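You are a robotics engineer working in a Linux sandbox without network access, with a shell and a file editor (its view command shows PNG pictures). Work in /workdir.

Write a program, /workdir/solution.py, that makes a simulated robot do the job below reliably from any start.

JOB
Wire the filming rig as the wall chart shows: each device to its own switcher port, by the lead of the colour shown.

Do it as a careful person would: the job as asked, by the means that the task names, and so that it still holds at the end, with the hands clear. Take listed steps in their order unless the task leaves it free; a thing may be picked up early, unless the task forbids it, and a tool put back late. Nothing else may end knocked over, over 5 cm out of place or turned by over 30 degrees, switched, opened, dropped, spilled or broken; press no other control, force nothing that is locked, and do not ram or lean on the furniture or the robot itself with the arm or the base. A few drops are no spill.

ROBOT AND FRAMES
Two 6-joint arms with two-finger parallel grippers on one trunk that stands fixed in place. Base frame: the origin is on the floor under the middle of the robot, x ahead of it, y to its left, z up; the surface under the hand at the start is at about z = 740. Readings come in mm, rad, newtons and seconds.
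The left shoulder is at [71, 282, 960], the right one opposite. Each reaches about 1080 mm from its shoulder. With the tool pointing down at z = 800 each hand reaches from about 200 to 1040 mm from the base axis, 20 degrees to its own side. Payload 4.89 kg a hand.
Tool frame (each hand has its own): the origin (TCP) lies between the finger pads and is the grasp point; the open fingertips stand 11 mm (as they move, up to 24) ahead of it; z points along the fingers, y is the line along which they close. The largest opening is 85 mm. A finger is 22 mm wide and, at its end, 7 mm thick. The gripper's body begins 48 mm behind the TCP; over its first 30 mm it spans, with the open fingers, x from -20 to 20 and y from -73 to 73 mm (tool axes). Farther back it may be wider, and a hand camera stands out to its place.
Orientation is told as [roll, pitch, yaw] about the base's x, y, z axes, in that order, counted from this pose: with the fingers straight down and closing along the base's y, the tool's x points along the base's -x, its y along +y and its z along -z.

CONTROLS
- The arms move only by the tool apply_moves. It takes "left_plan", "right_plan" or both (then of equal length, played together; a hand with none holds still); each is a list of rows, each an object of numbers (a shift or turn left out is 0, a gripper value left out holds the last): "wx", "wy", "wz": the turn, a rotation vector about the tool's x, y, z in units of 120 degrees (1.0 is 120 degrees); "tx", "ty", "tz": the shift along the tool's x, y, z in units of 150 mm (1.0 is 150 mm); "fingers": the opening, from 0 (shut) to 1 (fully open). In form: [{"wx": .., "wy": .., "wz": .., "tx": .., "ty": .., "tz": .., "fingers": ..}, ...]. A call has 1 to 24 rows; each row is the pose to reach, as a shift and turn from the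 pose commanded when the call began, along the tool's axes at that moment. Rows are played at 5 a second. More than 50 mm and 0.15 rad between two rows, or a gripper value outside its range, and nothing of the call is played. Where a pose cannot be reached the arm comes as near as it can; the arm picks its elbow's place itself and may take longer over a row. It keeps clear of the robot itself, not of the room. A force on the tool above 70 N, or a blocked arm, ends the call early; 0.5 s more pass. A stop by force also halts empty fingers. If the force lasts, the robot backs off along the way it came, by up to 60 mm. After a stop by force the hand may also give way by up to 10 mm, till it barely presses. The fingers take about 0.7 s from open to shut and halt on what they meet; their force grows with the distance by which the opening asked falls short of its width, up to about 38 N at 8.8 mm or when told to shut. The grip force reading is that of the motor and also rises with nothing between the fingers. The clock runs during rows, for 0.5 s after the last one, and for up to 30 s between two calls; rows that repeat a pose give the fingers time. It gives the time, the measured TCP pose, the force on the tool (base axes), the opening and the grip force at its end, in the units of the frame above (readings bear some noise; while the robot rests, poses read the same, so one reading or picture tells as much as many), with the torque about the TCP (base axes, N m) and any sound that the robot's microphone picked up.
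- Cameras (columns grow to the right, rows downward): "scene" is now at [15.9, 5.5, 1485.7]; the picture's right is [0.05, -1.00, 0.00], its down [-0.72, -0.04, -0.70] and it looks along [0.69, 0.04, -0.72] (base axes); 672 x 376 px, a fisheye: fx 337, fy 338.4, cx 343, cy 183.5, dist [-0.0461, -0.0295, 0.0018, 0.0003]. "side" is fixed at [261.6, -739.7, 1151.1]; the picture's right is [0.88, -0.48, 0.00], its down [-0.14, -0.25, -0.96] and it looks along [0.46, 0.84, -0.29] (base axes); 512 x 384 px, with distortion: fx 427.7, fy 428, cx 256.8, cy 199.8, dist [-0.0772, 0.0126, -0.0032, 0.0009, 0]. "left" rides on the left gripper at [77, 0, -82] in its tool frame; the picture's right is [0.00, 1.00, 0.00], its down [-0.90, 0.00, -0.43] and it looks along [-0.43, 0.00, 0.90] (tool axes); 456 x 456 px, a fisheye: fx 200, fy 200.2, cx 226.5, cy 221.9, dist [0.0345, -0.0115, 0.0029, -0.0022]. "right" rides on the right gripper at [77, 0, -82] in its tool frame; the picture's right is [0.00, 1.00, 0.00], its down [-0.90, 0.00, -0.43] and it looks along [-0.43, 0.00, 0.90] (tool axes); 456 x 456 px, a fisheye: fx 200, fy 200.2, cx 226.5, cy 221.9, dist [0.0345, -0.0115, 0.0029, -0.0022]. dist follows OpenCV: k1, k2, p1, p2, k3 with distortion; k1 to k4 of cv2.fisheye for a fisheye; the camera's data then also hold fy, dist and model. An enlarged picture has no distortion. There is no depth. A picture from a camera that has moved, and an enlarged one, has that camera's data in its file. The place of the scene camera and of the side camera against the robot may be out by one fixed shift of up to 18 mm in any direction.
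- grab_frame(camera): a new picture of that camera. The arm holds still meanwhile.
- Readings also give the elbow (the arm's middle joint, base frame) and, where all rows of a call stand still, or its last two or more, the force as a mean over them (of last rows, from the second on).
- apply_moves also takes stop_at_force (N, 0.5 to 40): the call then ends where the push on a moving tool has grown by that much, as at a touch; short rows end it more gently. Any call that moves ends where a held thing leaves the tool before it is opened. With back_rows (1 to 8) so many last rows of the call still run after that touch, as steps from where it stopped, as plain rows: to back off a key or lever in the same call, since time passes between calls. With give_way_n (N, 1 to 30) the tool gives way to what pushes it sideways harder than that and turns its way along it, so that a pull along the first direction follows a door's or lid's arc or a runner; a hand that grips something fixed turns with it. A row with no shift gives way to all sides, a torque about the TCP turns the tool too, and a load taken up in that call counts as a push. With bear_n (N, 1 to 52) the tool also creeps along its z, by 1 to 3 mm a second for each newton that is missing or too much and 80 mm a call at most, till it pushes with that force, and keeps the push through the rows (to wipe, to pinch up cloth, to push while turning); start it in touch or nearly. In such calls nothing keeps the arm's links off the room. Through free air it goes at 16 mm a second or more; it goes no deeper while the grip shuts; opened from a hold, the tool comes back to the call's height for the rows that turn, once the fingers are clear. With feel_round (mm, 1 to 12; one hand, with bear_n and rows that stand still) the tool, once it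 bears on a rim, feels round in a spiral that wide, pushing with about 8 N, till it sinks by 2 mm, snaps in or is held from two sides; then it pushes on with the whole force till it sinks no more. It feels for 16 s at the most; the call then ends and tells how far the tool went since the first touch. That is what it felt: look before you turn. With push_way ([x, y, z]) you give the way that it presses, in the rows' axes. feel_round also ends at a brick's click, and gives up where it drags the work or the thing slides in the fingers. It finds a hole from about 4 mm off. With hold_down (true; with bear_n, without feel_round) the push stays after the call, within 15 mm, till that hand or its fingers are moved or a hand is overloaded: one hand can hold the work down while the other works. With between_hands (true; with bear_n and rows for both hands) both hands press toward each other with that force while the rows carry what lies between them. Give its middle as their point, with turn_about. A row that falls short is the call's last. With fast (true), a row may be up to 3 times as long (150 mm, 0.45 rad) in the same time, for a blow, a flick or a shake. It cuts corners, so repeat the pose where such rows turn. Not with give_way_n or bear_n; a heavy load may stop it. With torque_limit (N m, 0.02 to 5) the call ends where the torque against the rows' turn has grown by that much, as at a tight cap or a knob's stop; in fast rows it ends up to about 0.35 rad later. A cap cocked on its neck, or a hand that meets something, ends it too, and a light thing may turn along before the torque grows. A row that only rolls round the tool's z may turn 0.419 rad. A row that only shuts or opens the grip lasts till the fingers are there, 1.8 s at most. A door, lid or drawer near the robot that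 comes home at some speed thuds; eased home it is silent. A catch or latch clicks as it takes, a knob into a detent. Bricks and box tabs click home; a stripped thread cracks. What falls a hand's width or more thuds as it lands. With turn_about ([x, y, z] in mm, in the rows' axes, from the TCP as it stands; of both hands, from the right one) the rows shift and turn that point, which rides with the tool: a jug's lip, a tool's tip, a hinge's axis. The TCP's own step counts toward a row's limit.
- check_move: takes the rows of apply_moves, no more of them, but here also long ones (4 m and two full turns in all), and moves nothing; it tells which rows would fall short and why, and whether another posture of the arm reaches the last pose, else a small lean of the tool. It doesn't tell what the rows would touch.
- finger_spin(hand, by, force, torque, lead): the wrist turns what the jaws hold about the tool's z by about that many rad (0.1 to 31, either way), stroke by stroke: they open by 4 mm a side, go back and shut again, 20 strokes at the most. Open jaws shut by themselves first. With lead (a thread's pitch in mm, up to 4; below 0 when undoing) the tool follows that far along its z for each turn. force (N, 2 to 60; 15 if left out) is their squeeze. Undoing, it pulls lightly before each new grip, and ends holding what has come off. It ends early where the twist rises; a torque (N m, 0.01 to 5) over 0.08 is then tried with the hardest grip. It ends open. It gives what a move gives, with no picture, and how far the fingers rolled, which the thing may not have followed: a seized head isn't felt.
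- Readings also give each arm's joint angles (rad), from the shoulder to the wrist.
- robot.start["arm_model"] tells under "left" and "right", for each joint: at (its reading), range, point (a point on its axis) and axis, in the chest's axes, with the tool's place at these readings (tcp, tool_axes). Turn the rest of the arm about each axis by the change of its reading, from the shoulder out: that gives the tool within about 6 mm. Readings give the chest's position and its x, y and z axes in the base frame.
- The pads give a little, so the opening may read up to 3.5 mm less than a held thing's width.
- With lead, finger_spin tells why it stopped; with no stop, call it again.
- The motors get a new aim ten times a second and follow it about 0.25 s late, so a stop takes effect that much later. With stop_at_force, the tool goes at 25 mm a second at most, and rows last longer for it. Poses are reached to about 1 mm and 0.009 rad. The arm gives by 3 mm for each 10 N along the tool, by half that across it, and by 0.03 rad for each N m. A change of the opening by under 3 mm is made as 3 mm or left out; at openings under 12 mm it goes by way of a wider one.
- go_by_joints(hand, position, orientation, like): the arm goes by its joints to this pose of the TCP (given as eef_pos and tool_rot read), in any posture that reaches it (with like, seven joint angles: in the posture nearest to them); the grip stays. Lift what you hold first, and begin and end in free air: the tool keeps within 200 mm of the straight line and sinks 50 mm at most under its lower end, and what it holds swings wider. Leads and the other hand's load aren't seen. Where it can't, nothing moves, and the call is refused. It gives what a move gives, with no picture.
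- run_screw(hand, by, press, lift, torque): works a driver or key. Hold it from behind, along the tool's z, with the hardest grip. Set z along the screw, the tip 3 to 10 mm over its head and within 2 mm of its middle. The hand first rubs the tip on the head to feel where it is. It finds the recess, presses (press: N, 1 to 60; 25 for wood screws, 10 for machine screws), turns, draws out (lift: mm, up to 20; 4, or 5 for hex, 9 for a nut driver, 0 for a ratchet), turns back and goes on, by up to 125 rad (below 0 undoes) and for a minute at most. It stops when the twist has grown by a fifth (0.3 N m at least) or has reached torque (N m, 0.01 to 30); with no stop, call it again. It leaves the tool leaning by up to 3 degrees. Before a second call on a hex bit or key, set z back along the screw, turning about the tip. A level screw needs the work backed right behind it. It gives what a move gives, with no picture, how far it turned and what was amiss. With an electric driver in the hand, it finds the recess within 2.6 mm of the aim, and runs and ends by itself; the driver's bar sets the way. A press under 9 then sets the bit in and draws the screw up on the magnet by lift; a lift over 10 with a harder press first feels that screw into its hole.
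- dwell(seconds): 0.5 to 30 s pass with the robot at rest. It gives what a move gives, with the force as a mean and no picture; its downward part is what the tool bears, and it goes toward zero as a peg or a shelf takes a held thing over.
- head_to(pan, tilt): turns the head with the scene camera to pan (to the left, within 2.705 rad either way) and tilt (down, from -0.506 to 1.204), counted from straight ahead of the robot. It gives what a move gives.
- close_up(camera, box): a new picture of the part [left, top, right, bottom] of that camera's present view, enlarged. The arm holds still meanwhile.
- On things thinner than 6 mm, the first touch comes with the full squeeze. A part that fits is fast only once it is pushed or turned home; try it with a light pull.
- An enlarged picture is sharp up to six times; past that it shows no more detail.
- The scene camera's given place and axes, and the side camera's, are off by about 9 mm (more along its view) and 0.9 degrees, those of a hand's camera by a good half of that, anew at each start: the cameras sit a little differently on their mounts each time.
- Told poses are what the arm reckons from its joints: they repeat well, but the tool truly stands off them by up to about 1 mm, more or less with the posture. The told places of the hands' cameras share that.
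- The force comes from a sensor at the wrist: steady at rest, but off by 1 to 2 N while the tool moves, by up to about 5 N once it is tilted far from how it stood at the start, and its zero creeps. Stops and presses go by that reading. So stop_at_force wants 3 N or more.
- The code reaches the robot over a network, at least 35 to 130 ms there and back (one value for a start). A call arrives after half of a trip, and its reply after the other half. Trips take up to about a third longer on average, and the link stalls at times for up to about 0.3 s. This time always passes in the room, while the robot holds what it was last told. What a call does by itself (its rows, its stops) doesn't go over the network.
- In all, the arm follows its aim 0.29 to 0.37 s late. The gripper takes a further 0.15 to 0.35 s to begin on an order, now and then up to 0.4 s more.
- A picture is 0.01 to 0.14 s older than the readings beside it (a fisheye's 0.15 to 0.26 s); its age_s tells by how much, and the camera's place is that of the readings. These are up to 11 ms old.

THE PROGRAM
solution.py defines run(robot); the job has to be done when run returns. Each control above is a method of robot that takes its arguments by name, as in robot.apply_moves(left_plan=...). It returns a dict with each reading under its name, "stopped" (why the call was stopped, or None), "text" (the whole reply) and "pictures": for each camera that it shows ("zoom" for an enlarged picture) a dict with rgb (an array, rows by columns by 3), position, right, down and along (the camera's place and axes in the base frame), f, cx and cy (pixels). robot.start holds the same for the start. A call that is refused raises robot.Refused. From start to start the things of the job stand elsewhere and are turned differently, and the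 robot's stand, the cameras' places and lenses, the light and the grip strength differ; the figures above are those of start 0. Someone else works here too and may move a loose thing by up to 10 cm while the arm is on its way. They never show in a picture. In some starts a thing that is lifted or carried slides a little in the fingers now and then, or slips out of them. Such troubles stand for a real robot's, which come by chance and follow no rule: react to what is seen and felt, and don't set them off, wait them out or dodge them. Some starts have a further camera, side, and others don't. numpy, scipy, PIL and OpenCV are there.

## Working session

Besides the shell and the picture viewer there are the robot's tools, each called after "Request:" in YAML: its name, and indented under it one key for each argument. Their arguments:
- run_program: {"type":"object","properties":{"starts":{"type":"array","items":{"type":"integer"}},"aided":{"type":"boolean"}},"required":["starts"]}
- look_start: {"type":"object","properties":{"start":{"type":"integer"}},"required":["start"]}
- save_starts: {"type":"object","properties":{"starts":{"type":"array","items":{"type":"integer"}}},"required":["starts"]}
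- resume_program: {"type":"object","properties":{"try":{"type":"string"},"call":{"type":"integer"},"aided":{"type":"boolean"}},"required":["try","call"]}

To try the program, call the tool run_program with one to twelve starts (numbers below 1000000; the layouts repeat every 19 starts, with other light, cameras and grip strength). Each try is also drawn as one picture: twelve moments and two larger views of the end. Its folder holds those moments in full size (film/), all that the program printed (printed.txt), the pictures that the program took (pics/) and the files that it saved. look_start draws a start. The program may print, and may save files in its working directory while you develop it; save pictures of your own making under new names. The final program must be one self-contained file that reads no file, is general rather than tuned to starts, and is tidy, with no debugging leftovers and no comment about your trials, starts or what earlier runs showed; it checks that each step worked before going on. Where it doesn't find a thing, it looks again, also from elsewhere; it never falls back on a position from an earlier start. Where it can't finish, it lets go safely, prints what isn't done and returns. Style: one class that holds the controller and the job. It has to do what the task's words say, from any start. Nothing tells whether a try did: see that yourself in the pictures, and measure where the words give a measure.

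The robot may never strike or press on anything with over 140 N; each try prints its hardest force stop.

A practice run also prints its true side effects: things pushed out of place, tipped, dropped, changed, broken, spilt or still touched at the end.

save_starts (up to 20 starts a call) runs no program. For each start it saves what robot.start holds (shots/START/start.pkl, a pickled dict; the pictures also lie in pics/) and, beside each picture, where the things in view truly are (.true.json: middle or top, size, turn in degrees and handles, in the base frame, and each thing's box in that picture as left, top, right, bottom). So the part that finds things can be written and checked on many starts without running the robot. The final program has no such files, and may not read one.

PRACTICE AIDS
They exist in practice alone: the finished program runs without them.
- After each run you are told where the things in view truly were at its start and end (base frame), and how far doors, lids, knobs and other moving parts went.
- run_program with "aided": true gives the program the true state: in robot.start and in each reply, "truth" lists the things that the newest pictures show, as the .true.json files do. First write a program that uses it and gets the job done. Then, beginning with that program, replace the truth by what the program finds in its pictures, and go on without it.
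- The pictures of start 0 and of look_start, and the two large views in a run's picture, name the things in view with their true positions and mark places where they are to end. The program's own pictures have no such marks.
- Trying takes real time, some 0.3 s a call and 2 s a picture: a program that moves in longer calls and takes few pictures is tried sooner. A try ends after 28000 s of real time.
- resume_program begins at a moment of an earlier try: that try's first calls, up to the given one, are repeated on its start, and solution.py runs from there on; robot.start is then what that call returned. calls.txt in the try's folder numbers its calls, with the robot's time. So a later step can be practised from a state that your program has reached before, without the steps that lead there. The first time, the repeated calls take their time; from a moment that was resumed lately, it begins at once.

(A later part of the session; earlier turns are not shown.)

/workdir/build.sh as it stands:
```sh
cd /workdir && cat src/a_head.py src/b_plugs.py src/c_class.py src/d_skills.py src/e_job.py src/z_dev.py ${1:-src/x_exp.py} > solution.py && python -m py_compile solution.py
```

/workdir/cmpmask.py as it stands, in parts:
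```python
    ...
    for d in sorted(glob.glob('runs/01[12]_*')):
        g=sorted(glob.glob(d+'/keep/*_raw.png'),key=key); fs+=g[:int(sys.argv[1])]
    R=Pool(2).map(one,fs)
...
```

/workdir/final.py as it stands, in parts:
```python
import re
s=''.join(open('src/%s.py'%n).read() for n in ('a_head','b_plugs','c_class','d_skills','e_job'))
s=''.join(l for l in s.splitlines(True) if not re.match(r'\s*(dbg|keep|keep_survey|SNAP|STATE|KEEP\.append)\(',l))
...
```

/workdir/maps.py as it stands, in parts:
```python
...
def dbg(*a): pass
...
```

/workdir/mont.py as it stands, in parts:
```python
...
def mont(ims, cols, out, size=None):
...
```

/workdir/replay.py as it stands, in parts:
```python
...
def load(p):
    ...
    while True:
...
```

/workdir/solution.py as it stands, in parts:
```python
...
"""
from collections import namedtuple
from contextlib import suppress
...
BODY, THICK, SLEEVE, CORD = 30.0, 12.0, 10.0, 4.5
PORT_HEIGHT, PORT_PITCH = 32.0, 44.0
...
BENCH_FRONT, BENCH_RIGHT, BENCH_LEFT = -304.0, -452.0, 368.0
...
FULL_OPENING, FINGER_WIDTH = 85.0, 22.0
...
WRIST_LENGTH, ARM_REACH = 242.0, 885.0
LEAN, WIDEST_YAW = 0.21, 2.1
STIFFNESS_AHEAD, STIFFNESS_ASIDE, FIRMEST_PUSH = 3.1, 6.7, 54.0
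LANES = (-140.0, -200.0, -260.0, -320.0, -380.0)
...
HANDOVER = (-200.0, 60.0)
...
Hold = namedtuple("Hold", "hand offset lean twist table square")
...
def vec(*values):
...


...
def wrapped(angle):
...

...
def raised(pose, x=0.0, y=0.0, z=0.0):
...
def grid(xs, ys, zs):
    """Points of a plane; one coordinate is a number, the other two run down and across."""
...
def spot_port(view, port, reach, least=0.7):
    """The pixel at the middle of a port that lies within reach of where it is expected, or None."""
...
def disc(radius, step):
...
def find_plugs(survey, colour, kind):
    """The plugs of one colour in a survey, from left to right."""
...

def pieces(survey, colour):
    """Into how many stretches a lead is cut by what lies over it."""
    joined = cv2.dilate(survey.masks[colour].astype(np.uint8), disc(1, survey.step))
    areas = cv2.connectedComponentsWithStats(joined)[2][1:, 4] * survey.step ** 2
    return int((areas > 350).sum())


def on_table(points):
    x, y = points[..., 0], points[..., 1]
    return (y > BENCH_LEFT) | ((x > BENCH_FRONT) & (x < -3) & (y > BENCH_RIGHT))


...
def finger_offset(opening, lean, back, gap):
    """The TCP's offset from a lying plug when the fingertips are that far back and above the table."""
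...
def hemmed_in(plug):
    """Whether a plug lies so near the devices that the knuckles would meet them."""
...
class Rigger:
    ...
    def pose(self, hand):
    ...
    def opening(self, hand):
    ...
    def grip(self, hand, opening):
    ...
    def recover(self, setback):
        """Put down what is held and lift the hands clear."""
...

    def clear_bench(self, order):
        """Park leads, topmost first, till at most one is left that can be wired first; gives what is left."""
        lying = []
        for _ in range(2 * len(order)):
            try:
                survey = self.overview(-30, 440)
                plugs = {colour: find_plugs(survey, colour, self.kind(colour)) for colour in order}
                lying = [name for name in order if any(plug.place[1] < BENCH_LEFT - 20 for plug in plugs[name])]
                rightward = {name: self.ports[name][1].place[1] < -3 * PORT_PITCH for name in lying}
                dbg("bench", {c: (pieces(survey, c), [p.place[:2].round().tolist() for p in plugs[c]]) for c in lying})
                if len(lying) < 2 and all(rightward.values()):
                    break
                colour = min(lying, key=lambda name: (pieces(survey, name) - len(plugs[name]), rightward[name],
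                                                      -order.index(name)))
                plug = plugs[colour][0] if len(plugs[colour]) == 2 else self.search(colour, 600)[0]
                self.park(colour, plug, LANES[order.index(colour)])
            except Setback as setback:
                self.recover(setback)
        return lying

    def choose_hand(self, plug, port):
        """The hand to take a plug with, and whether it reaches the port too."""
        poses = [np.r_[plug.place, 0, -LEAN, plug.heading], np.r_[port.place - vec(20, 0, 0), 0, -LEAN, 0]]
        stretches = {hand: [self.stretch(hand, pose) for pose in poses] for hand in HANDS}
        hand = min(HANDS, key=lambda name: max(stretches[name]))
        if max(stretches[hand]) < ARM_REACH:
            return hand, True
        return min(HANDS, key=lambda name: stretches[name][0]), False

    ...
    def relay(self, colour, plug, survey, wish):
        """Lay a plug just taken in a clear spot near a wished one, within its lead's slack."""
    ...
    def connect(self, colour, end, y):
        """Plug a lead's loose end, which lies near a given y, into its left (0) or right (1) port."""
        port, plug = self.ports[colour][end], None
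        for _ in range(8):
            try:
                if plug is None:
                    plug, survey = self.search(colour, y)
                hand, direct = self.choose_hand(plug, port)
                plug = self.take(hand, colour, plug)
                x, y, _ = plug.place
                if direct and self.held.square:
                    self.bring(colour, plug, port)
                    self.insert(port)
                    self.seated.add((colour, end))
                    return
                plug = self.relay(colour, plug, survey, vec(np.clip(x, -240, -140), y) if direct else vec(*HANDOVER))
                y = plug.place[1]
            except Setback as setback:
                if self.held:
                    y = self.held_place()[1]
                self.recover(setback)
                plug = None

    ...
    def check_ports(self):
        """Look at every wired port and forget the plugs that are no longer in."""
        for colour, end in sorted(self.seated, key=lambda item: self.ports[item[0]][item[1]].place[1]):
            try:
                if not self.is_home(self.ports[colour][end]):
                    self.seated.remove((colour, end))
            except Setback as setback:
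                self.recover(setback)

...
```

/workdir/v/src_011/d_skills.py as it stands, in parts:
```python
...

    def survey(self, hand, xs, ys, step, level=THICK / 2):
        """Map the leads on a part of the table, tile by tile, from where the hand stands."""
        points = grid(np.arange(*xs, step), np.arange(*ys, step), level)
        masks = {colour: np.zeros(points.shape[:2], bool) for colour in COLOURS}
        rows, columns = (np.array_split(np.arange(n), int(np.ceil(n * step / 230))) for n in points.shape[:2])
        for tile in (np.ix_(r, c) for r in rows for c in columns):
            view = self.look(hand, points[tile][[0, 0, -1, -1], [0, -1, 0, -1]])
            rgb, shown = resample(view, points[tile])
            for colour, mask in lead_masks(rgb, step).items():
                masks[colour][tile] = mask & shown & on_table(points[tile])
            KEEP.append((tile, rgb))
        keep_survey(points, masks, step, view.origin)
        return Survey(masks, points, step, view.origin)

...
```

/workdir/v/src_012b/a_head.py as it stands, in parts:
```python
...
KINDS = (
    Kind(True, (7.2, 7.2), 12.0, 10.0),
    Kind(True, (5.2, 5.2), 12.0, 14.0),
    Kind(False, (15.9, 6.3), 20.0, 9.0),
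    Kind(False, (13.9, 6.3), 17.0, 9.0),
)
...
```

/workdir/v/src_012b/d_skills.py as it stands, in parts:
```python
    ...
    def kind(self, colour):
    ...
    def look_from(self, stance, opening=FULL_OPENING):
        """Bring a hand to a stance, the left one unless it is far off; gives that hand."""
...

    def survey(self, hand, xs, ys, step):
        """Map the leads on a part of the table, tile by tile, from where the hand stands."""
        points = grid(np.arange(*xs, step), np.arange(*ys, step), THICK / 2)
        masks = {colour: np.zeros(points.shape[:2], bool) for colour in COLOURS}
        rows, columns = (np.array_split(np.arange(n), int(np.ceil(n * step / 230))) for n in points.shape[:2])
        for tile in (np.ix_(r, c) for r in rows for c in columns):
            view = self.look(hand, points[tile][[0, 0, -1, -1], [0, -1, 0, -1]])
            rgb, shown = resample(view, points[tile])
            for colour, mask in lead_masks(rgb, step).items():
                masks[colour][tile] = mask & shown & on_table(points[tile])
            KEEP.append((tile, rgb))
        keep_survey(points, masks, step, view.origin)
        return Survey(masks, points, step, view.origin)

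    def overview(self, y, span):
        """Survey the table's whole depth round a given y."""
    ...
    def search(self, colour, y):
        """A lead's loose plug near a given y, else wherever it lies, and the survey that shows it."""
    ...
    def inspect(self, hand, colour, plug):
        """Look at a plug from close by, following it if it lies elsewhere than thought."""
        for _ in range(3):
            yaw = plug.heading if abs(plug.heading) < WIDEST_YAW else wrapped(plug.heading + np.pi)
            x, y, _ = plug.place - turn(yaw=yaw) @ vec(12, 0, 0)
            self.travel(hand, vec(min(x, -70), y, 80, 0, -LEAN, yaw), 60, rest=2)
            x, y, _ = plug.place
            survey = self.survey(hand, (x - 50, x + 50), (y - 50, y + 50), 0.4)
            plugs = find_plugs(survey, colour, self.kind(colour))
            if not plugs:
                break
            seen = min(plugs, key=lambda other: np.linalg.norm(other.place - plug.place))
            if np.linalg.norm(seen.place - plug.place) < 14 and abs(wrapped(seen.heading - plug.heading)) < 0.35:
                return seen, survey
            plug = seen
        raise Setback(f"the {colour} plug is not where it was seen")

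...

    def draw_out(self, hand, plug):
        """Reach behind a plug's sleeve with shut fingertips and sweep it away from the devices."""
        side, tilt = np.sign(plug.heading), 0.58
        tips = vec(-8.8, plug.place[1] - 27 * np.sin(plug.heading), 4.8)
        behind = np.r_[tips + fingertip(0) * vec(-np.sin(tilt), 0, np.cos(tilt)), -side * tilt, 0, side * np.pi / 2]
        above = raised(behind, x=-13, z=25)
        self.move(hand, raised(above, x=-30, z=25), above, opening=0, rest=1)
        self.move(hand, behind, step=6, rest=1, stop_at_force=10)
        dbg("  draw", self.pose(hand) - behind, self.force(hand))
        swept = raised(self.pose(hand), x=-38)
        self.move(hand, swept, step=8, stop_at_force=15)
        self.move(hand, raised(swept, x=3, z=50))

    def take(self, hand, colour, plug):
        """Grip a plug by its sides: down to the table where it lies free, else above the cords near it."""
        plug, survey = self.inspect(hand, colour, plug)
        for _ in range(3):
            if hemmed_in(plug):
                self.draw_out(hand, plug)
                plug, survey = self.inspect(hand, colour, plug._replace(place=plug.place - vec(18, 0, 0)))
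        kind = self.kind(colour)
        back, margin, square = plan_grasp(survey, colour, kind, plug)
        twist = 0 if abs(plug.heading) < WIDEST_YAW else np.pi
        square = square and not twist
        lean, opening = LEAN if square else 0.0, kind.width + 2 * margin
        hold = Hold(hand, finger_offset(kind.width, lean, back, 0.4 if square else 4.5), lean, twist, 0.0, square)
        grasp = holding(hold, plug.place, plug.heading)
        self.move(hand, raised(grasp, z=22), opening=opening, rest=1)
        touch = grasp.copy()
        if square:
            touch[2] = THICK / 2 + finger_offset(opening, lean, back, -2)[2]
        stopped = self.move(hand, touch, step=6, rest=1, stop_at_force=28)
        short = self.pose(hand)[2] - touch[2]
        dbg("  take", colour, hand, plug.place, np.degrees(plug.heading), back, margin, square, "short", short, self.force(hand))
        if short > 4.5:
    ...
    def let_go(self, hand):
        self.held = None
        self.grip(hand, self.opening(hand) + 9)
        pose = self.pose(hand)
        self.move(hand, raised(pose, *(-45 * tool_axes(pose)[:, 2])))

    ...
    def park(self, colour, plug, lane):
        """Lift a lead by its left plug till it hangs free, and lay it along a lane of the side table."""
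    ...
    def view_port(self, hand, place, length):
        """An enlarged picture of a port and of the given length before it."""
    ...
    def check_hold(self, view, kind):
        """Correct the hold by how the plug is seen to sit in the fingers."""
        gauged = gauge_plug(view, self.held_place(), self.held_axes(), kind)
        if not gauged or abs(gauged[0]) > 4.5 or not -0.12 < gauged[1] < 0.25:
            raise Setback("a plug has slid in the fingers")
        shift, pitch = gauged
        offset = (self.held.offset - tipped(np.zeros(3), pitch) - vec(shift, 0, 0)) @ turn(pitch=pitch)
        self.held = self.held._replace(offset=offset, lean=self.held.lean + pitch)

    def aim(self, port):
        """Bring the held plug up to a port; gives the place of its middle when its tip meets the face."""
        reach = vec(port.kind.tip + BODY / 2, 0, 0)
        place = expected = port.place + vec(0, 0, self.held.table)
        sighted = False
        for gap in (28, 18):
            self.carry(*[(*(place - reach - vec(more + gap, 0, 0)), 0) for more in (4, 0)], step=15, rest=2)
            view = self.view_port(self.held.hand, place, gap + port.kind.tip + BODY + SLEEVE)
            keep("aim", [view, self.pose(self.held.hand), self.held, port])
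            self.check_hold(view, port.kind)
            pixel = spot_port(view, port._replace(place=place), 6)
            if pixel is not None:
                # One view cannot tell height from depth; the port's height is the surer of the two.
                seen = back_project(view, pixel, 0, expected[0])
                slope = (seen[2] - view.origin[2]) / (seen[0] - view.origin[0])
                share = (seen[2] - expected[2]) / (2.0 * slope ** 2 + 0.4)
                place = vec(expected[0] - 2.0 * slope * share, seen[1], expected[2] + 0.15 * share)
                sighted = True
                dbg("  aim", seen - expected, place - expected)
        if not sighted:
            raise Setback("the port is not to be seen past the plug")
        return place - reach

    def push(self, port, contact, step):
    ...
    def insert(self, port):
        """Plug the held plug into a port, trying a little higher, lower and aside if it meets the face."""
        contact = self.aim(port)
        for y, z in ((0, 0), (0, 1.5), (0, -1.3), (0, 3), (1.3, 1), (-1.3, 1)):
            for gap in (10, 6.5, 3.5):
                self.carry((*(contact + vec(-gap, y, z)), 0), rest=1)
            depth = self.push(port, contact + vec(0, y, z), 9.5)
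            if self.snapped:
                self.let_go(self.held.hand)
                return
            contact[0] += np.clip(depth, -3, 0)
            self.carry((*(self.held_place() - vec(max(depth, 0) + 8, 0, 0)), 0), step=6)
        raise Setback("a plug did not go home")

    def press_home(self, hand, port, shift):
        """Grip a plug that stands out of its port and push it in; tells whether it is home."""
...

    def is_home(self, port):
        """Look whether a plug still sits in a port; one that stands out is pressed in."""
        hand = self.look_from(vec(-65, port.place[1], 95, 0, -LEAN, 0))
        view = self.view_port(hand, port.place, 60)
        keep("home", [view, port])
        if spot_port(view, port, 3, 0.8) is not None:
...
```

View /workdir/v/g.png

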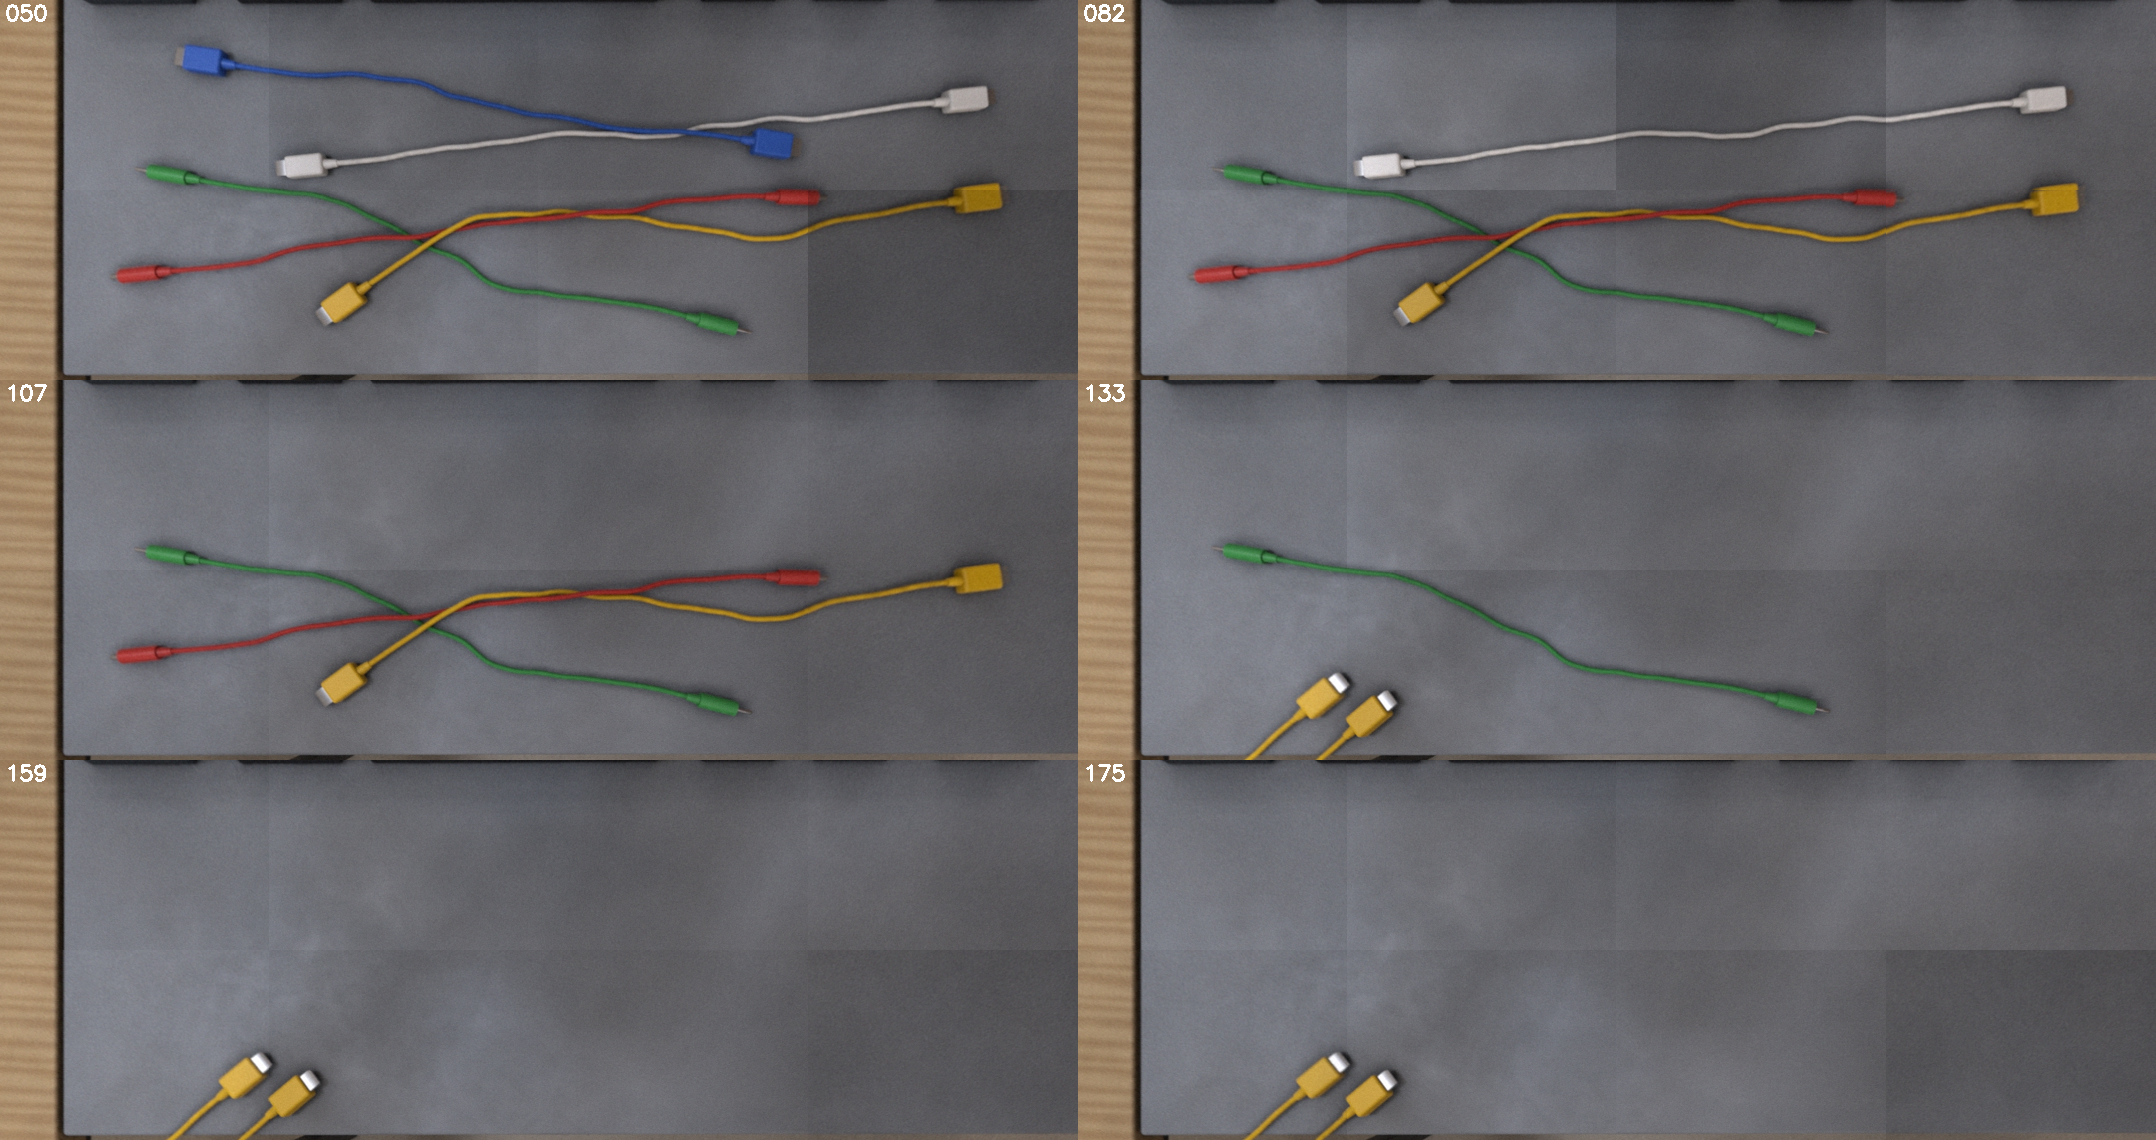

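```bash
cd /workdir && grep -l "draw" runs/01[0-2]_*/dbg.txt; grep -A2 -h " draw" runs/01[0-2]_*/dbg.txt | cut -c1-170; sed -n 3,40p runs/012_start30/dbg.txt | cut -c1-200; python - <<'EOF'
import cv2,mont,glob
d='runs/012_start30/'
fs=sorted(glob.glob(d+'keep/*_raw.png'),key=lambda f:int(f.split('/')[-1].split('_')[0]))
big=[];small=[]
for f in fs[:22]:
    im=cv2.imread(f)
    cv2.putText(im,f[-11:-8],(5,20),0,0.7,(255,255,255),2)
    (big if im.shape[1]>900 else small).append(im)
mont.mont(big[:4],2,'v/g1.png'); mont.mont([s for s in small if s.shape[0]<300][:8],8,'v/g2.png')
a,b=cv2.imread('v/g1.png'),cv2.imread('v/g2.png')
import numpy as np
b=cv2.copyMakeBorder(b,0,0,0,a.shape[1]-b.shape[1],0)
cv2.imwrite('v/g.png',np.vstack([a,b]))
EOF
```

```text
runs/011_start1/dbg.txt
runs/011_start7/dbg.txt
runs/012_start21/dbg.txt
runs/012_start23/dbg.txt
runs/012_start25/dbg.txt
runs/012_start30/dbg.txt
[144 178s]   draw [-0.121 -0.406  0.047  0.003 -0.    -0.   ] [ 1.604 -1.295  1.2  ]
[152 189s]   take white left [-67.321 199.289   6.   ] 90.505 1.0 5 True short 2.185 [-0.298 -0.501  3.5  ]
[154 192s]   grip 16.8 [-6.634  0.    20.215] [-5.987  0.    20.089] 0.185 [-0.097 -1.     0.6  ]
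--
[84 88s]   draw [ 0.123 -0.033 -0.153 -0.001  0.     0.002] [-1.702  0.393  0.   ]
[92 98s]   take white left [-58.122 256.54    6.   ] 82.849 1 4 False short 0.079 [-0.199 -0.201  0.6  ]
[93 99s]   grip 17.2 [-0.84  0.   22.7 ] [-1.     0.    22.421] 0.0 [-0.2   -0.001  0.4  ]
--
[54 46s]   draw [ 0.515  0.026 -0.353 -0.003  0.    -0.003] [ 0.7  0.7 -0.4]
[60 55s]   take blue left [-62.689 247.05    6.   ] 83.285 1.0 5 True short 2.612 [-0.1 -0.7  5.1]
[62 57s]   grip 20.1 [-6.509  0.    19.888] [-5.966  0.    19.992] 0.612 [ 0.201 -1.    -0.5  ]
--
[54 47s]   draw [ 0.311  0.172  0.047  0.001 -0.007 -0.001] [0.1 0.1 0.9]
[60 56s]   take blue left [-63.774 240.45    6.   ] 85.485 1.0 5 True short 1.812 [-0.797  0.803  4.9  ]
[62 58s]   grip 19.9 [-5.237  0.    19.788] [-5.966  0.    19.992] -0.188 [-1.     0.104  1.2  ]
--
[132 161s]   draw [ 0.42  -0.256  0.347 -0.005  0.002 -0.002] [ 0.201 -0.399 -0.3  ]
[140 171s]   take white left [-66.967 125.726   6.   ] 89.193 1.0 5 True short 2.285 [-1.302  0.897  4.7  ]
[142 174s]   grip 16.8 [-5.693 -0.    20.415] [-5.987  0.    20.089] 0.285 [-0.799 -0.202 -0.8  ]
--
[106 122s]   draw [ 0.47  -0.652  1.947  0.001  0.     0.   ] [ 0.698 -0.802  2.9  ]
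[114 133s]   take white left [-65.476 309.808   6.   ] 90.785 -5 4 False short 6.379 [-2.497  0.908 14.1  ]
[114 133s] SETBACK the fingers landed on something beside the white plug
[40 30s] RIG [804.593 -73.487 740.   ] 0.003
[50 38s] bench {'yellow': (1, [[-120.0, -363.0]]), 'white': (1, [[-24.0, 305.0], [-48.0, -219.0]]), 'green': (1, [[-239.0, 266.0], [-275.0, -189.0]]), 'blue': (1, [[-118.0, 185.0], [-95.0, -270.0]]), 
[54 47s]   take blue left [-117.05   185.811    6.   ] 97.788 1.0 5 True short 2.412 [-0.998  0.703  6.   ]
[56 49s]   grip 20.1 [-5.681 -0.    20.088] [-5.966  0.    19.992] 0.412 [-0.402 -0.499  0.7  ]
[76 76s] bench {'yellow': (1, [[-121.0, -363.0]]), 'white': (1, [[-24.0, 305.0], [-48.0, -220.0]]), 'green': (1, [[-239.0, 266.0], [-275.0, -190.0]]), 'red': (2, [[-80.0, 288.0], [-193.0, -221.0]])}
[80 84s]   take green left [-238.614  266.872    6.   ] 85.256 1.0 5 True short 2.094 [-0.698  0.702  6.1  ]
[82 86s]   grip 11.9 [-5.85  -0.    20.406] [-6.003  0.    20.164] 0.094 [ 0.199 -0.401  0.1  ]
[102 113s] bench {'yellow': (1, [[-120.0, -364.0]]), 'white': (1, [[-23.0, 305.0], [-48.0, -220.0]]), 'red': (2, [[-79.0, 288.0], [-193.0, -221.0]])}
[106 122s]   draw [ 0.47  -0.652  1.947  0.001  0.     0.   ] [ 0.698 -0.802  2.9  ]
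[114 133s]   take white left [-65.476 309.808   6.   ] 90.785 -5 4 False short 6.379 [-2.497  0.908 14.1  ]
[114 133s] SETBACK the fingers landed on something beside the white plug
[125 140s] bench {'yellow': (1, [[-120.0, -363.0]]), 'white': (1, [[-48.0, -217.0]]), 'red': (2, [[-81.0, 289.0], [-194.0, -221.0]])}
[129 148s]   take red left [-80.319 291.722   6.   ] 85.168 7 4 False short 4.502 [-1.104 -1.397  9.2  ]
[129 148s] SETBACK the fingers landed on something beside the red plug
[140 154s] bench {'yellow': (1, [[-121.0, -363.0]]), 'white': (1, [[-62.0, 308.0], [-48.0, -217.0]]), 'red': (2, [[-81.0, 290.0], [-194.0, -221.0]])}
[144 162s]   take white left [-62.321 310.323   6.   ] 91.04 -5 2 False short 4.779 [-2.604 -1.392 11.2  ]
[144 162s] SETBACK the fingers landed on something beside the white plug
[155 169s] bench {'yellow': (1, [[-120.0, -363.0]]), 'white': (1, [[-48.0, -217.0]]), 'red': (2, [[-81.0, 289.0], [-194.0, -221.0]])}
[159 177s]   take red left [-79.992 291.853   6.   ] 85.303 7 4 False short -0.298 [-0.402 -0.799  0.2  ]
[160 179s]   grip 11.9 [-7.138 -0.    22.1  ] [-7.     0.    22.498] 0.0 [-0.402 -0.699  0.2  ]
[169 199s]   > apply_moves stopped in row 1 (left hand): the force on the tool passed its limit at 70 N (the readings are from after the  
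[180 207s] bench {'yellow': (1, [[-121.0, -368.0]]), 'white': (1, [[-60.0, 307.0], [-48.0, -217.0]])}
[184 216s]   take white left [-59.874 310.988   6.   ] 92.28 1.0 5 True short 2.085 [-1.599  0.305  5.3  ]
[186 218s]   grip 17.3 [-6.203  0.    19.915] [-5.987  0.    20.089] 0.085 [-0.098  0.5    0.4  ]
[206 246s] bench {'yellow': (1, [[-121.0, -368.0]])}
[206 246s] WIRE yellow
[216 262s]   take yellow right [-119.112 -363.938    6.   ] -72.017 1.0 5 True short 2.312 [-1.597  1.105  6.4  ]
[218 264s]   grip 20.1 [-5.296 -0.    20.088] [-5.966  0.    19.992] 0.312 [0.403 1.099 0.4  ]
[221 269s]   gauge 0.8 -3.5 4.576
[221 269s]   aim [-0.     1.658 -0.956] [-1.055  1.658 -0.151]
[223 271s]   gauge 0.8 -1.0 4.508
[223 271s]   aim [-0.     1.256 -1.213] [-1.278  1.256 -0.151]
[226 274s]   at [-3.103 -0.159  0.742] [-0.298  0.701 -0.7  ]
[227 276s]   push [ 2.518  0.001 -0.154] [-8.498  0.526  0.   ] [ 0.002 -0.128  0.006] False
[228 277s]   > apply_moves  snap
[228 277s]   push [ 7.685  0.343 -0.239] [-10.298   0.531  -0.5  ] [ 0.002 -0.131 -0.003] True
[229 278s]   eased [ 8.602  0.34  -0.291] [ 1.102  0.497 -2.7  ]
[242 303s]   take yellow right [-194.54    63.229    6.   ] 90.566 1.0 5 True short 2.112 [-0.396  1.201  4.9  ]
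```

View /workdir/v/g.png

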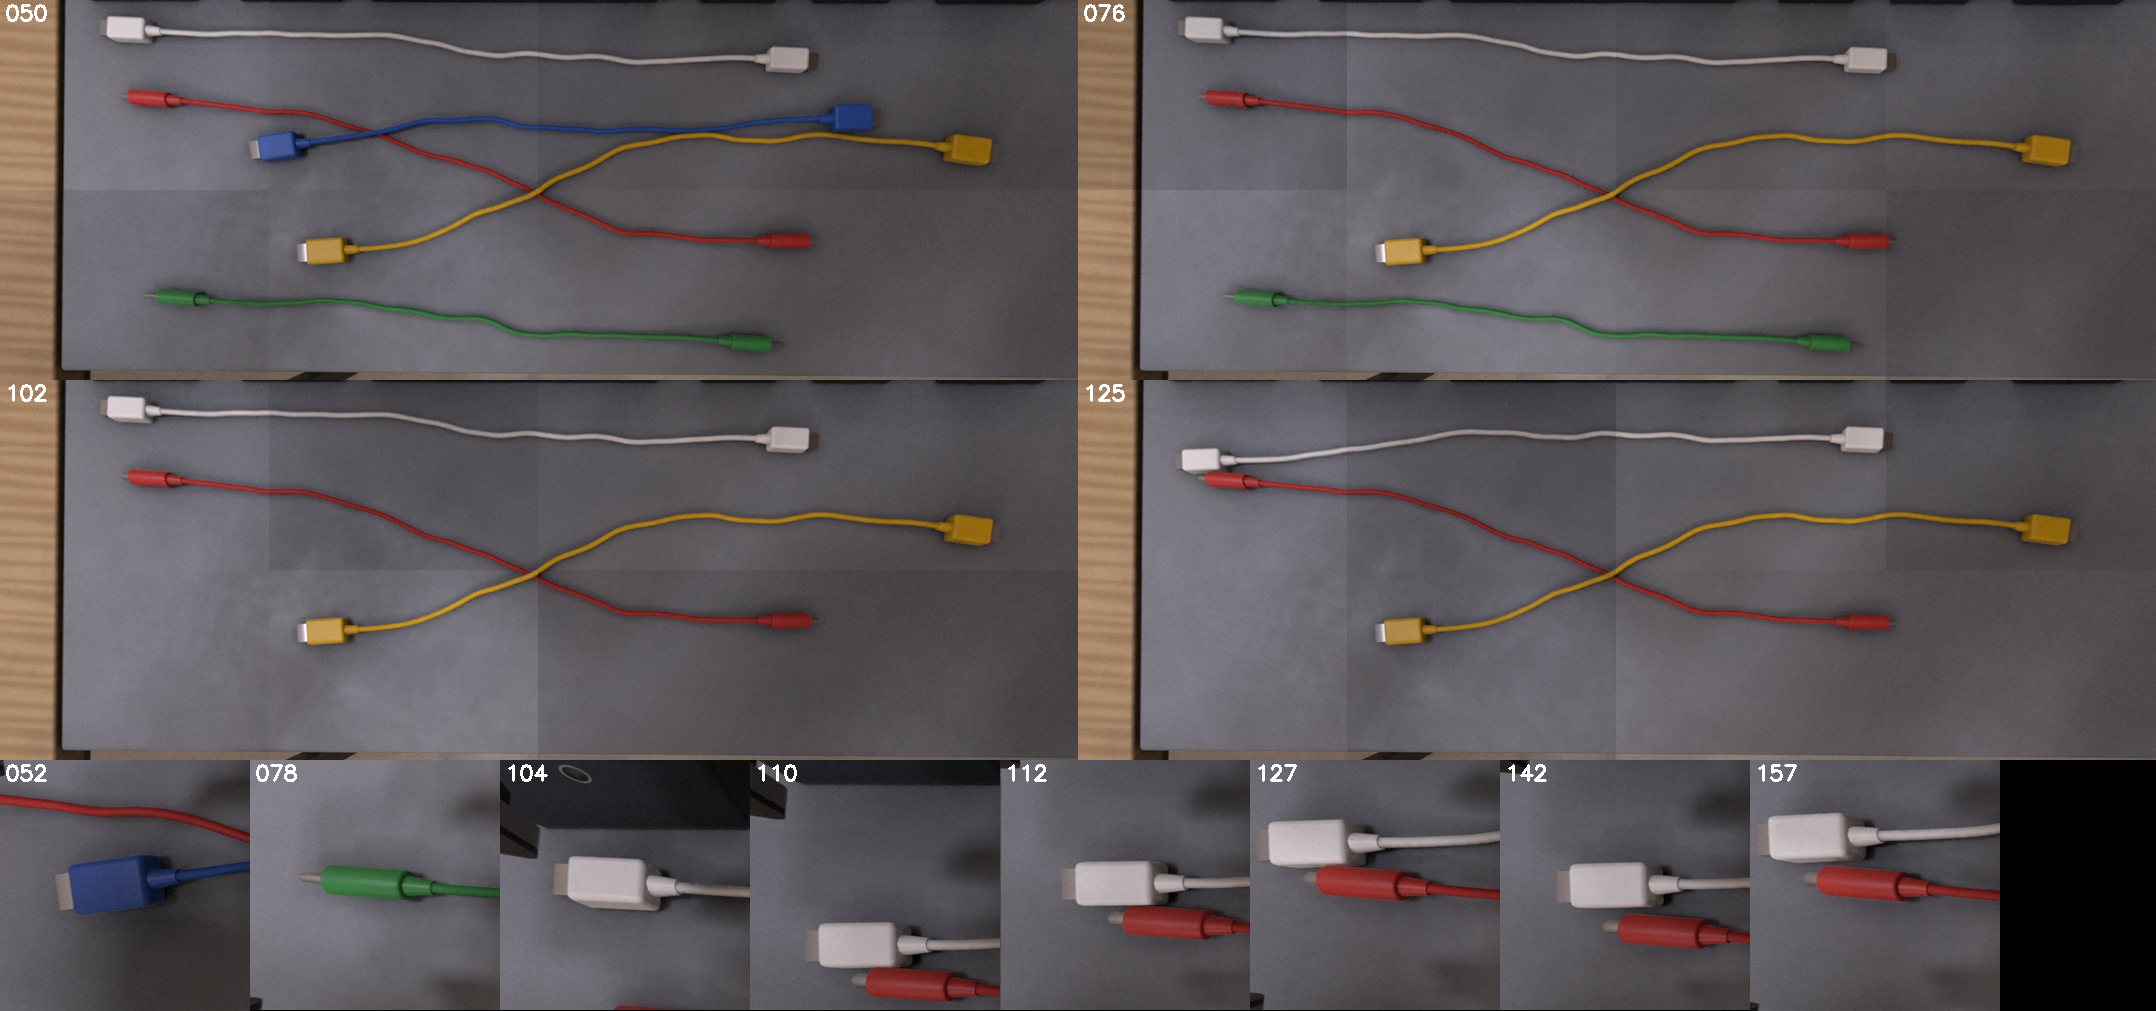

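```bash
cd /workdir && cat replay.py | head -20; python - <<'EOF'
from replay import load
import numpy as np
L=load('runs/012_start30/log.pkl')
for i in list(range(158,174)):
    n,kw,r=L[i]
    if n=='apply_moves':
        p=kw.get('left_plan') or []
        print(i,len(p),{k:round(v,3) for k,v in p[-1].items() if abs(v)>1e-3} if p else '',{k:v for k,v in kw.items() if 'plan' not in k},r['left_eef_pos'],r['left_force'],r['left_wrist_torque'],r['left_gripper_width'],r['left_grasp_force'],(r['stopped'] or '')[:200])
EOF
```

```text
import pickle, numpy as np
def load(p):
    f=open(p,'rb'); L=[]
    while True:
        try: L.append(pickle.load(f))
        except EOFError: return L
class Replay:
    class Refused(Exception): pass
    def __init__(s,p):
        s.L=load(p); s.start=s.L[0][2]; s.i=0
    def __getattr__(s,name):
        def call(**kw):
            s.i+=1
            n,k,r=s.L[s.i]
            assert n==name,(s.i,n,name)
            return r
        return call
158 3 {'tx': -0.011, 'ty': -0.012, 'tz': 0.203, 'wx': 0.003, 'wy': 0.098, 'wz': -0.005, 'fingers': 0.235} {} [722.8, 211.2, 790.9] [-0.1, 0.3, 0.1] [-0.04, 0.0, 0.02] 20.1 0.1 
159 5 {'ty': -0.002, 'tz': 0.149, 'wx': -0.002, 'wy': 0.002, 'wz': -0.001} {'stop_at_force': 28} [723.1, 211.0, 768.2] [-0.4, -0.8, 0.2] [0.12, -0.04, 0.02] 20.1 0.0 
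160 1 {} {} [723.2, 211.0, 768.1] [-0.4, -0.7, 0.2] [0.11, -0.04, 0.03] 11.9 29.5 
161 20 {'tx': 1.254, 'ty': 0.653, 'tz': -3.661, 'wx': 0.002, 'wy': 0.002, 'wz': -0.037} {} [612.8, 32.4, 1312.9] [0.1, -0.3, -0.5] [0.05, 0.0, 0.01] 11.6 29.0 
164 21 {'tx': -2.309, 'ty': 1.256, 'tz': -0.04, 'wx': -0.003} {} [424.5, 378.8, 1316.7] [-0.1, -0.2, -1.0] [0.04, 0.01, 0.0] 10.9 28.0 
165 14 {'tx': -1.783, 'ty': 0.003, 'tz': 1.585, 'wy': -0.003} {} [422.7, 645.8, 1078.5] [-0.3, -0.2, -0.4] [0.05, -0.04, 0.0] 10.9 29.1 
166 13 {'tx': -1.675, 'ty': -0.002, 'tz': 1.949, 'wy': 0.002} {} [424.0, 898.1, 787.2] [-0.5, -0.4, 0.0] [0.04, -0.05, 0.0] 10.9 29.1 
167 1 {'ty': 0.016, 'tz': 0.061, 'wy': 0.002} {} [421.8, 898.2, 778.1] [-0.6, 0.1, -0.2] [0.0, -0.07, 0.01] 10.9 28.5 
168 2 {'ty': 0.002, 'tz': 0.061, 'wx': -0.003, 'wy': -0.002} {'stop_at_force': 12} [422.0, 898.9, 771.6] [-1.0, 1.0, 5.3] [-0.07, -0.07, 0.01] 10.5 29.3 
169 1 {'fingers': 0.229} {} [422.1, 899.8, 772.4] [0.1, -0.2, 0.1] [0.04, 0.04, 0.01] 12.9 0.1 stopped in row 1 (left hand): the force on the tool passed its limit at 70 N (the readings are from after the stop); the commanded pose is now the measured one
170 2 {'tz': -0.3} {} [422.1, 899.3, 817.8] [-0.7, 0.0, -0.2] [0.02, -0.08, -0.01] 11.9 0.1 
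171 15 {'tx': 3.459, 'ty': -0.888, 'tz': -0.997, 'wx': 0.002, 'wz': 0.387, 'fingers': 1.0} {} [552.7, 378.8, 964.4] [-0.7, 0.2, 0.0] [-0.02, -0.08, 0.0] 84.7 0.1 
172 15 {'tx': 1.604, 'ty': -2.904, 'tz': -0.776, 'wz': 0.358, 'fingers': 1.0} {} [676.0, -103.8, 1080.4] [-0.9, 0.6, 0.4] [-0.11, -0.1, 0.01] 84.7 0.2 
```

```bash
cd /workdir && python - <<'EOF'
def sub(p, old, new):
    s=open(p).read()
    assert s.count(old)==1,(p,old,s.count(old))
    open(p,'w').write(s.replace(old,new))
def between(p,a,b,new):
    s=open(p).read()
    i=s.index(a); j=s.index(b,i) if b else len(s)
    open(p,'w').write(s[:i]+new+s[j:])
A,B,C,D,E=['src/%s.py'%n for n in ('a_head','b_plugs','c_class','d_skills','e_job')]
sub(A,'LEAN, WIDEST_YAW = 0.21, 2.1','LEAN, WIDEST_YAW = 0.21, 2.25')
sub(A,'from collections import namedtuple','from collections import Counter, namedtuple')
between(B,'def pieces(','def on_table(','''def cover(survey, colour):
    """How often other leads lie over a lead, and at which y they first do so, coming from its left end."""
    joined = cv2.dilate(survey.masks[colour].astype(np.uint8), disc(1, survey.step))
    pieces = [stats for stats in cv2.connectedComponentsWithStats(joined)[2][1:] if stats[4] * survey.step ** 2 > 350]
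    if len(pieces) < 2:
        return 0, 0.0
    leftmost = max(pieces, key=lambda stats: stats[0] + stats[2])
    return len(pieces) - 1, survey.points[0, leftmost[0], 1]


''')
s=open(B).read()
s+='''

def twist_for(plug):
    """The tool's yaw against a plug: a half turn where the wrist or the camera has no room otherwise."""
    camera = plug.place[0] - 130 * np.cos(plug.heading)
    return np.pi if abs(plug.heading) > (WIDEST_YAW if camera < -20 else 1.75) else 0.0
'''
open(B,'w').write(s)
between(D,'    def survey(','        masks = {colour','''    def survey(self, hand, xs, ys, step, level=THICK / 2):
        """Map the leads at a level over a part of the table, tile by tile, from where the hand stands."""
        points = grid(np.arange(*xs, step), np.arange(*ys, step), level)
''')
sub(D,'mask & shown & on_table(points[tile])','mask & shown & (on_table(points[tile]) | (level > THICK))')
sub(D,'yaw = plug.heading if abs(plug.heading) < WIDEST_YAW else wrapped(plug.heading + np.pi)','yaw = wrapped(plug.heading + twist_for(plug))')
sub(D,'def draw_out(self, hand, plug):','def draw_out(self, hand, plug, sweep):')
sub(D,'swept = raised(self.pose(hand), x=-38)','swept = raised(self.pose(hand), x=-sweep)')
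sub(D,'''        for _ in range(3):
            if hemmed_in(plug):
                self.draw_out(hand, plug)
                plug, survey = self.inspect(hand, colour, plug._replace(place=plug.place - vec(18, 0, 0)))
''','''        for sweep in (30, 38, 46):
            if hemmed_in(plug):
                self.draw_out(hand, plug, sweep)
                plug, survey = self.inspect(hand, colour, plug._replace(place=np.r_[-sweep - 26, plug.place[1:]]))
''')
sub(D,'twist = 0 if abs(plug.heading) < WIDEST_YAW else np.pi','twist = twist_for(plug)')
sub(D,'''        hold = Hold(hand, finger_offset(kind.width, lean, back, 0.4 if square else 4.5), lean, twist, 0.0, square)
''','''        gap = 0.4 if square else CORD - (1.0 if kind.round else 0.0)
        hold = Hold(hand, finger_offset(kind.width, lean, back, gap), lean, twist, 0.0, square)
''')
sub(D,'''        self.grip(hand, self.opening(hand) + 9)
''','''        wanted = min(self.opening(hand) + 9, FULL_OPENING)
        for _ in range(3):
            if self.grip(hand, wanted) > wanted - 3:
                break
''')
sub(D,'''        if not gauged or abs(gauged[0]) > 4.5 or not -0.12 < gauged[1] < 0.25:''','''        if not gauged:''')
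sub(D,'''            self.check_hold(view, port.kind)
''','''            if gap > 20:
                self.check_hold(view, port.kind)
''')
sub(D,'''        """Plug the held plug into a port, trying a little higher, lower and aside if it meets the face."""
        contact = self.aim(port)
''','''        """Plug the held plug into a port, trying round about if it meets the face; gives the port as sighted."""
        port = self.aim(port)
        contact = port.place - vec(port.kind.tip + BODY / 2, 0, 0)
''')
sub(D,'''                self.let_go(self.held.hand)
                return
''','''                self.let_go(self.held.hand)
                return port
''')
sub(D,'''gives the place of its middle when its tip meets the face."""''','''gives the port as sighted from there."""''')
sub(D,'''        return place - reach
''','''        return port._replace(place=place)
''')
between(D,'    def is_home(',None,'''    def is_home(self, colour, port):
        """Look whether a plug still sits in a port; one that stands out is pressed in."""
        x, y, z = seat = port.place - vec(BODY / 2, 0, 0)
        hand = self.look_from(vec(-65, y, 95, 0, -LEAN, 0))
        for plug in find_plugs(self.survey(hand, (x - 45, x + 30), (y - 28, y + 28), 0.4, z), colour, port.kind):
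            shift, aside, _ = plug.place - seat
            dbg("  home", colour, hand, shift, aside, plug.heading)
            if abs(shift) < port.kind.tip + 4 and abs(aside) < 8 and abs(np.sin(plug.heading)) < 0.3:
                return shift > -4.5 or self.press_home(hand, port, shift)
        return spot_port(self.view_port(hand, port.place, 10), port, 6) is None
''')
between(E,'    def clear_bench(','    def choose_hand(','''    def rightward(self, colour):
        """Whether a lead's device stands to the right of the switcher."""
        return self.ports[colour][1].place[1] < -3 * PORT_PITCH

    def may_stay(self, colour, plugs):
        """Whether a lead that is alone on the bench can be wired from where it lies."""
        stretched = len(plugs) == 2 and plugs[0].place[1] - plugs[1].place[1] > 350
        return stretched and self.rightward(colour) and not any(map(hemmed_in, plugs))

    def clear_bench(self, order):
        """Park leads, topmost first, till at most one is left that can be wired first; gives what is left."""
        lying, tries = [], Counter()

        def rank(name):
            crossings, first = cover(survey, name)
            return (crossings - len(plugs[name]) + tries[name] // 2, first, hemmed_in(plugs[name][0]),
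                    self.rightward(name), -order.index(name))

        for _ in range(3 * len(order)):
            try:
                survey = self.overview(-30, 440)
                plugs = {colour: find_plugs(survey, colour, self.kind(colour)) for colour in order}
                lying = [name for name in order if any(plug.place[1] < BENCH_LEFT - 20 for plug in plugs[name])]
                dbg("bench", {c: (cover(survey, c)[0] + 1, [p.place[:2].round().tolist() for p in plugs[c]]) for c in lying})
                if len(lying) < 2 and all(self.may_stay(name, plugs[name]) for name in lying):
                    break
                colour = min(lying, key=rank)
                tries[colour] += 1
                plug = plugs[colour][0] if len(plugs[colour]) == 2 else self.search(colour, 600)[0]
                self.park(colour, plug, LANES[order.index(colour)])
            except Setback as setback:
                self.recover(setback)
        return lying

''')
sub(E,'''                    self.insert(port)
''','''                    self.ports[colour][end] = self.insert(port)
''')
sub(E,'''                plug = self.relay(colour, plug, survey, vec(np.clip(x, -240, -140), y) if direct else vec(*HANDOVER))
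''','''                nearer = vec(np.clip(x, -240, -140), y + np.clip(port.place[1] - y, -120, 120))
                plug = self.relay(colour, plug, survey, nearer if direct else vec(*HANDOVER))
''')
sub(E,'if not self.is_home(self.ports[colour][end]):','if not self.is_home(colour, self.ports[colour][end]):')
EOF
sh build.sh && python -c "import ast;ast.parse(open('solution.py').read())" && sed -n '/def aim/,/def push/p' src/d_skills.py; cat maps.py benchlog.py
```

```text
    def aim(self, port):
        """Bring the held plug up to a port; gives the port as sighted from there."""
        reach = vec(port.kind.tip + BODY / 2, 0, 0)
        place = expected = port.place + vec(0, 0, self.held.table)
        sighted = False
        for gap in (28, 18):
            self.carry(*[(*(place - reach - vec(more + gap, 0, 0)), 0) for more in (4, 0)], step=15, rest=2)
            view = self.view_port(self.held.hand, place, gap + port.kind.tip + BODY + SLEEVE)
            keep("aim", [view, self.pose(self.held.hand), self.held, port])
            if gap > 20:
                self.check_hold(view, port.kind)
            pixel = spot_port(view, port._replace(place=place), 6)
            if pixel is not None:
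                # One view cannot tell height from depth; the port's height is the surer of the two.
                seen = back_project(view, pixel, 0, expected[0])
                slope = (seen[2] - view.origin[2]) / (seen[0] - view.origin[0])
                share = (seen[2] - expected[2]) / (2.0 * slope ** 2 + 0.4)
                place = vec(expected[0] - 2.0 * slope * share, seen[1], expected[2] + 0.15 * share)
                sighted = True
                dbg("  aim", seen - expected, place - expected)
        if not sighted:
            raise Setback("the port is not to be seen past the plug")
        return port._replace(place=place)

    def push(self, port, contact, step):
import glob,pickle,cv2,numpy as np
exec(open('src/a_head.py').read()+open('src/b_plugs.py').read())
def dbg(*a): pass
def load(f):
    p0,shape,step,eye=pickle.load(open(f.replace('_raw.png','_survey.pkl'),'rb'))
    rgb=np.ascontiguousarray(cv2.imread(f)[::-1,::-1,::-1])
    pts=grid(p0[0]+step*np.arange(shape[0]),p0[1]+step*np.arange(shape[1]),p0[2])
    return rgb,pts,step,eye
def survey(f,fn=None):
    rgb,points,step,eye=load(f)
    masks={c:np.zeros(points.shape[:2],bool) for c in COLOURS}
    rows, columns = (np.array_split(np.arange(n), int(np.ceil(n * step / 230))) for n in points.shape[:2])
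    for tile in (np.ix_(r, c) for r in rows for c in columns):
        for c,m in (fn or lead_masks)(rgb[tile],step).items(): masks[c][tile]=m&on_table(points[tile])
    return Survey(masks,points,step,eye),rgb
def draw(sv,rgb):
    im=rgb[...,::-1].copy()
    for k,m in sv.masks.items():
        cv2.drawContours(im,cv2.findContours(m.astype(np.uint8),cv2.RETR_LIST,cv2.CHAIN_APPROX_NONE)[0],-1,(255,0,255) if k=='white' else (255,255,0),1)
    return im[::-1,::-1].copy()
import sys,re,ast
for d in sys.argv[1:]:
    out=[]
    for l in open(d+'/dbg.txt'):
        if 'WIRE' in l: break
        if ' bench ' in l:
            b=ast.literal_eval(l[l.index('{'):]); out.append(re.match(r'\[(\d+)',l).group(1)+':'+''.join(k[0]+str(v[0])+('' if len(v[1])==2 else '?') for k,v in b.items()))
        elif 'take' in l: out.append('>'+l.split('take ')[1][0].upper()+('' if 'True' in l else '~'))
        elif 'SETBACK' in l: out.append('!'+l.split('SETBACK ')[1][4:22])
        elif '> apply' in l and 'stopped' in l: out.append('STOP')
    print(d[5:],' '.join(out))
```

```bash
cd /workdir && cat > ranktest.py <<'EOF'
from maps import *
import sys
K={'yellow':KINDS[2],'white':KINDS[3],'green':KINDS[1],'blue':KINDS[2],'red':KINDS[0]}
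order=list(K)
for d in sys.argv[1:]:
    fs=sorted(glob.glob(d+'/keep/*_raw.png'),key=lambda f:int(f.split('/')[-1].split('_')[0]))
    out=[]
    for f in [f for f in fs[:12] if cv2.imread(f).shape[1]>1000][:3]:
        sv,_=survey(f)
        plugs={c:find_plugs(sv,c,K[c]) for c in K}
        lying=[c for c in K if any(p.place[1]<348 for p in plugs[c])]
        def rank(n):
            cr,first=cover(sv,n)
            return (cr-len(plugs[n]),first,hemmed_in(plugs[n][0]),n in('yellow','white','green'),-order.index(n))
        out.append(''.join(c[0]+str(cover(sv,c)[0])+('' if len(plugs[c])==2 else '?') for c in lying)+' >'+min(lying,key=rank)[0])
    print(d[5:],' | '.join(out))
EOF
python ranktest.py runs/012_* runs/011_*
```

```text
012_start19 y1w1g0b1r0 >r | y0w1g0b1 >g | y0w1b1 >y
012_start21 y1w1g1b0r1 >b | y1w0g1r1 >w | y1g1r1 >y
012_start22 y0w0g0b0r0 >r | y0w0g0b0 >b | y0w0g0 >g
012_start23 y0w0g0b0r1 >g | y0w0g0r1 >g | y0w0r1 >w
012_start24 y0w0g0b1r0 >r | y0w0g0b0 >b | y0w0g0 >g
012_start25 y1w0g0b0r0 >r | y1w0g0b0 >b | y1w0g0 >g
012_start27 y0w0g0b0r1 >b | y0w0g0r1 >g | y0w0r1 >w
012_start29 y0w0g0b1r0 >r | y0w0g0b1 >g | y0w0b1 >w
012_start30 y0w0g0b0r2 >b | y0w0g0r1 >g | y0w0r1 >y
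012_start31 y0w0g0b0r0 >r | y0w0g0b0 >b | y0w0g0 >g
012_start33 y0w1g0b0r1 >b | y0w0g0r0 >r | y0w0g0 >g
012_start34 y0w1g0b0r0 >r | y0w1g0b0 >b | y0w0g0 >g
011_start1 y1w1g0b0r0 >r | y0w1g0b0 >b | y0w0g0 >g
011_start13 y0w0g0b0r1 >b | y0w0g0r1 >g | y0w0r1 >w
011_start7 y1w0g0b1r1 >g | y0w0b1r1 >y | y0b0r0 >r
011_start9 y1w0g0b1?r0 >r | y0w0g0b0 >b | y0w0g0 >g
```

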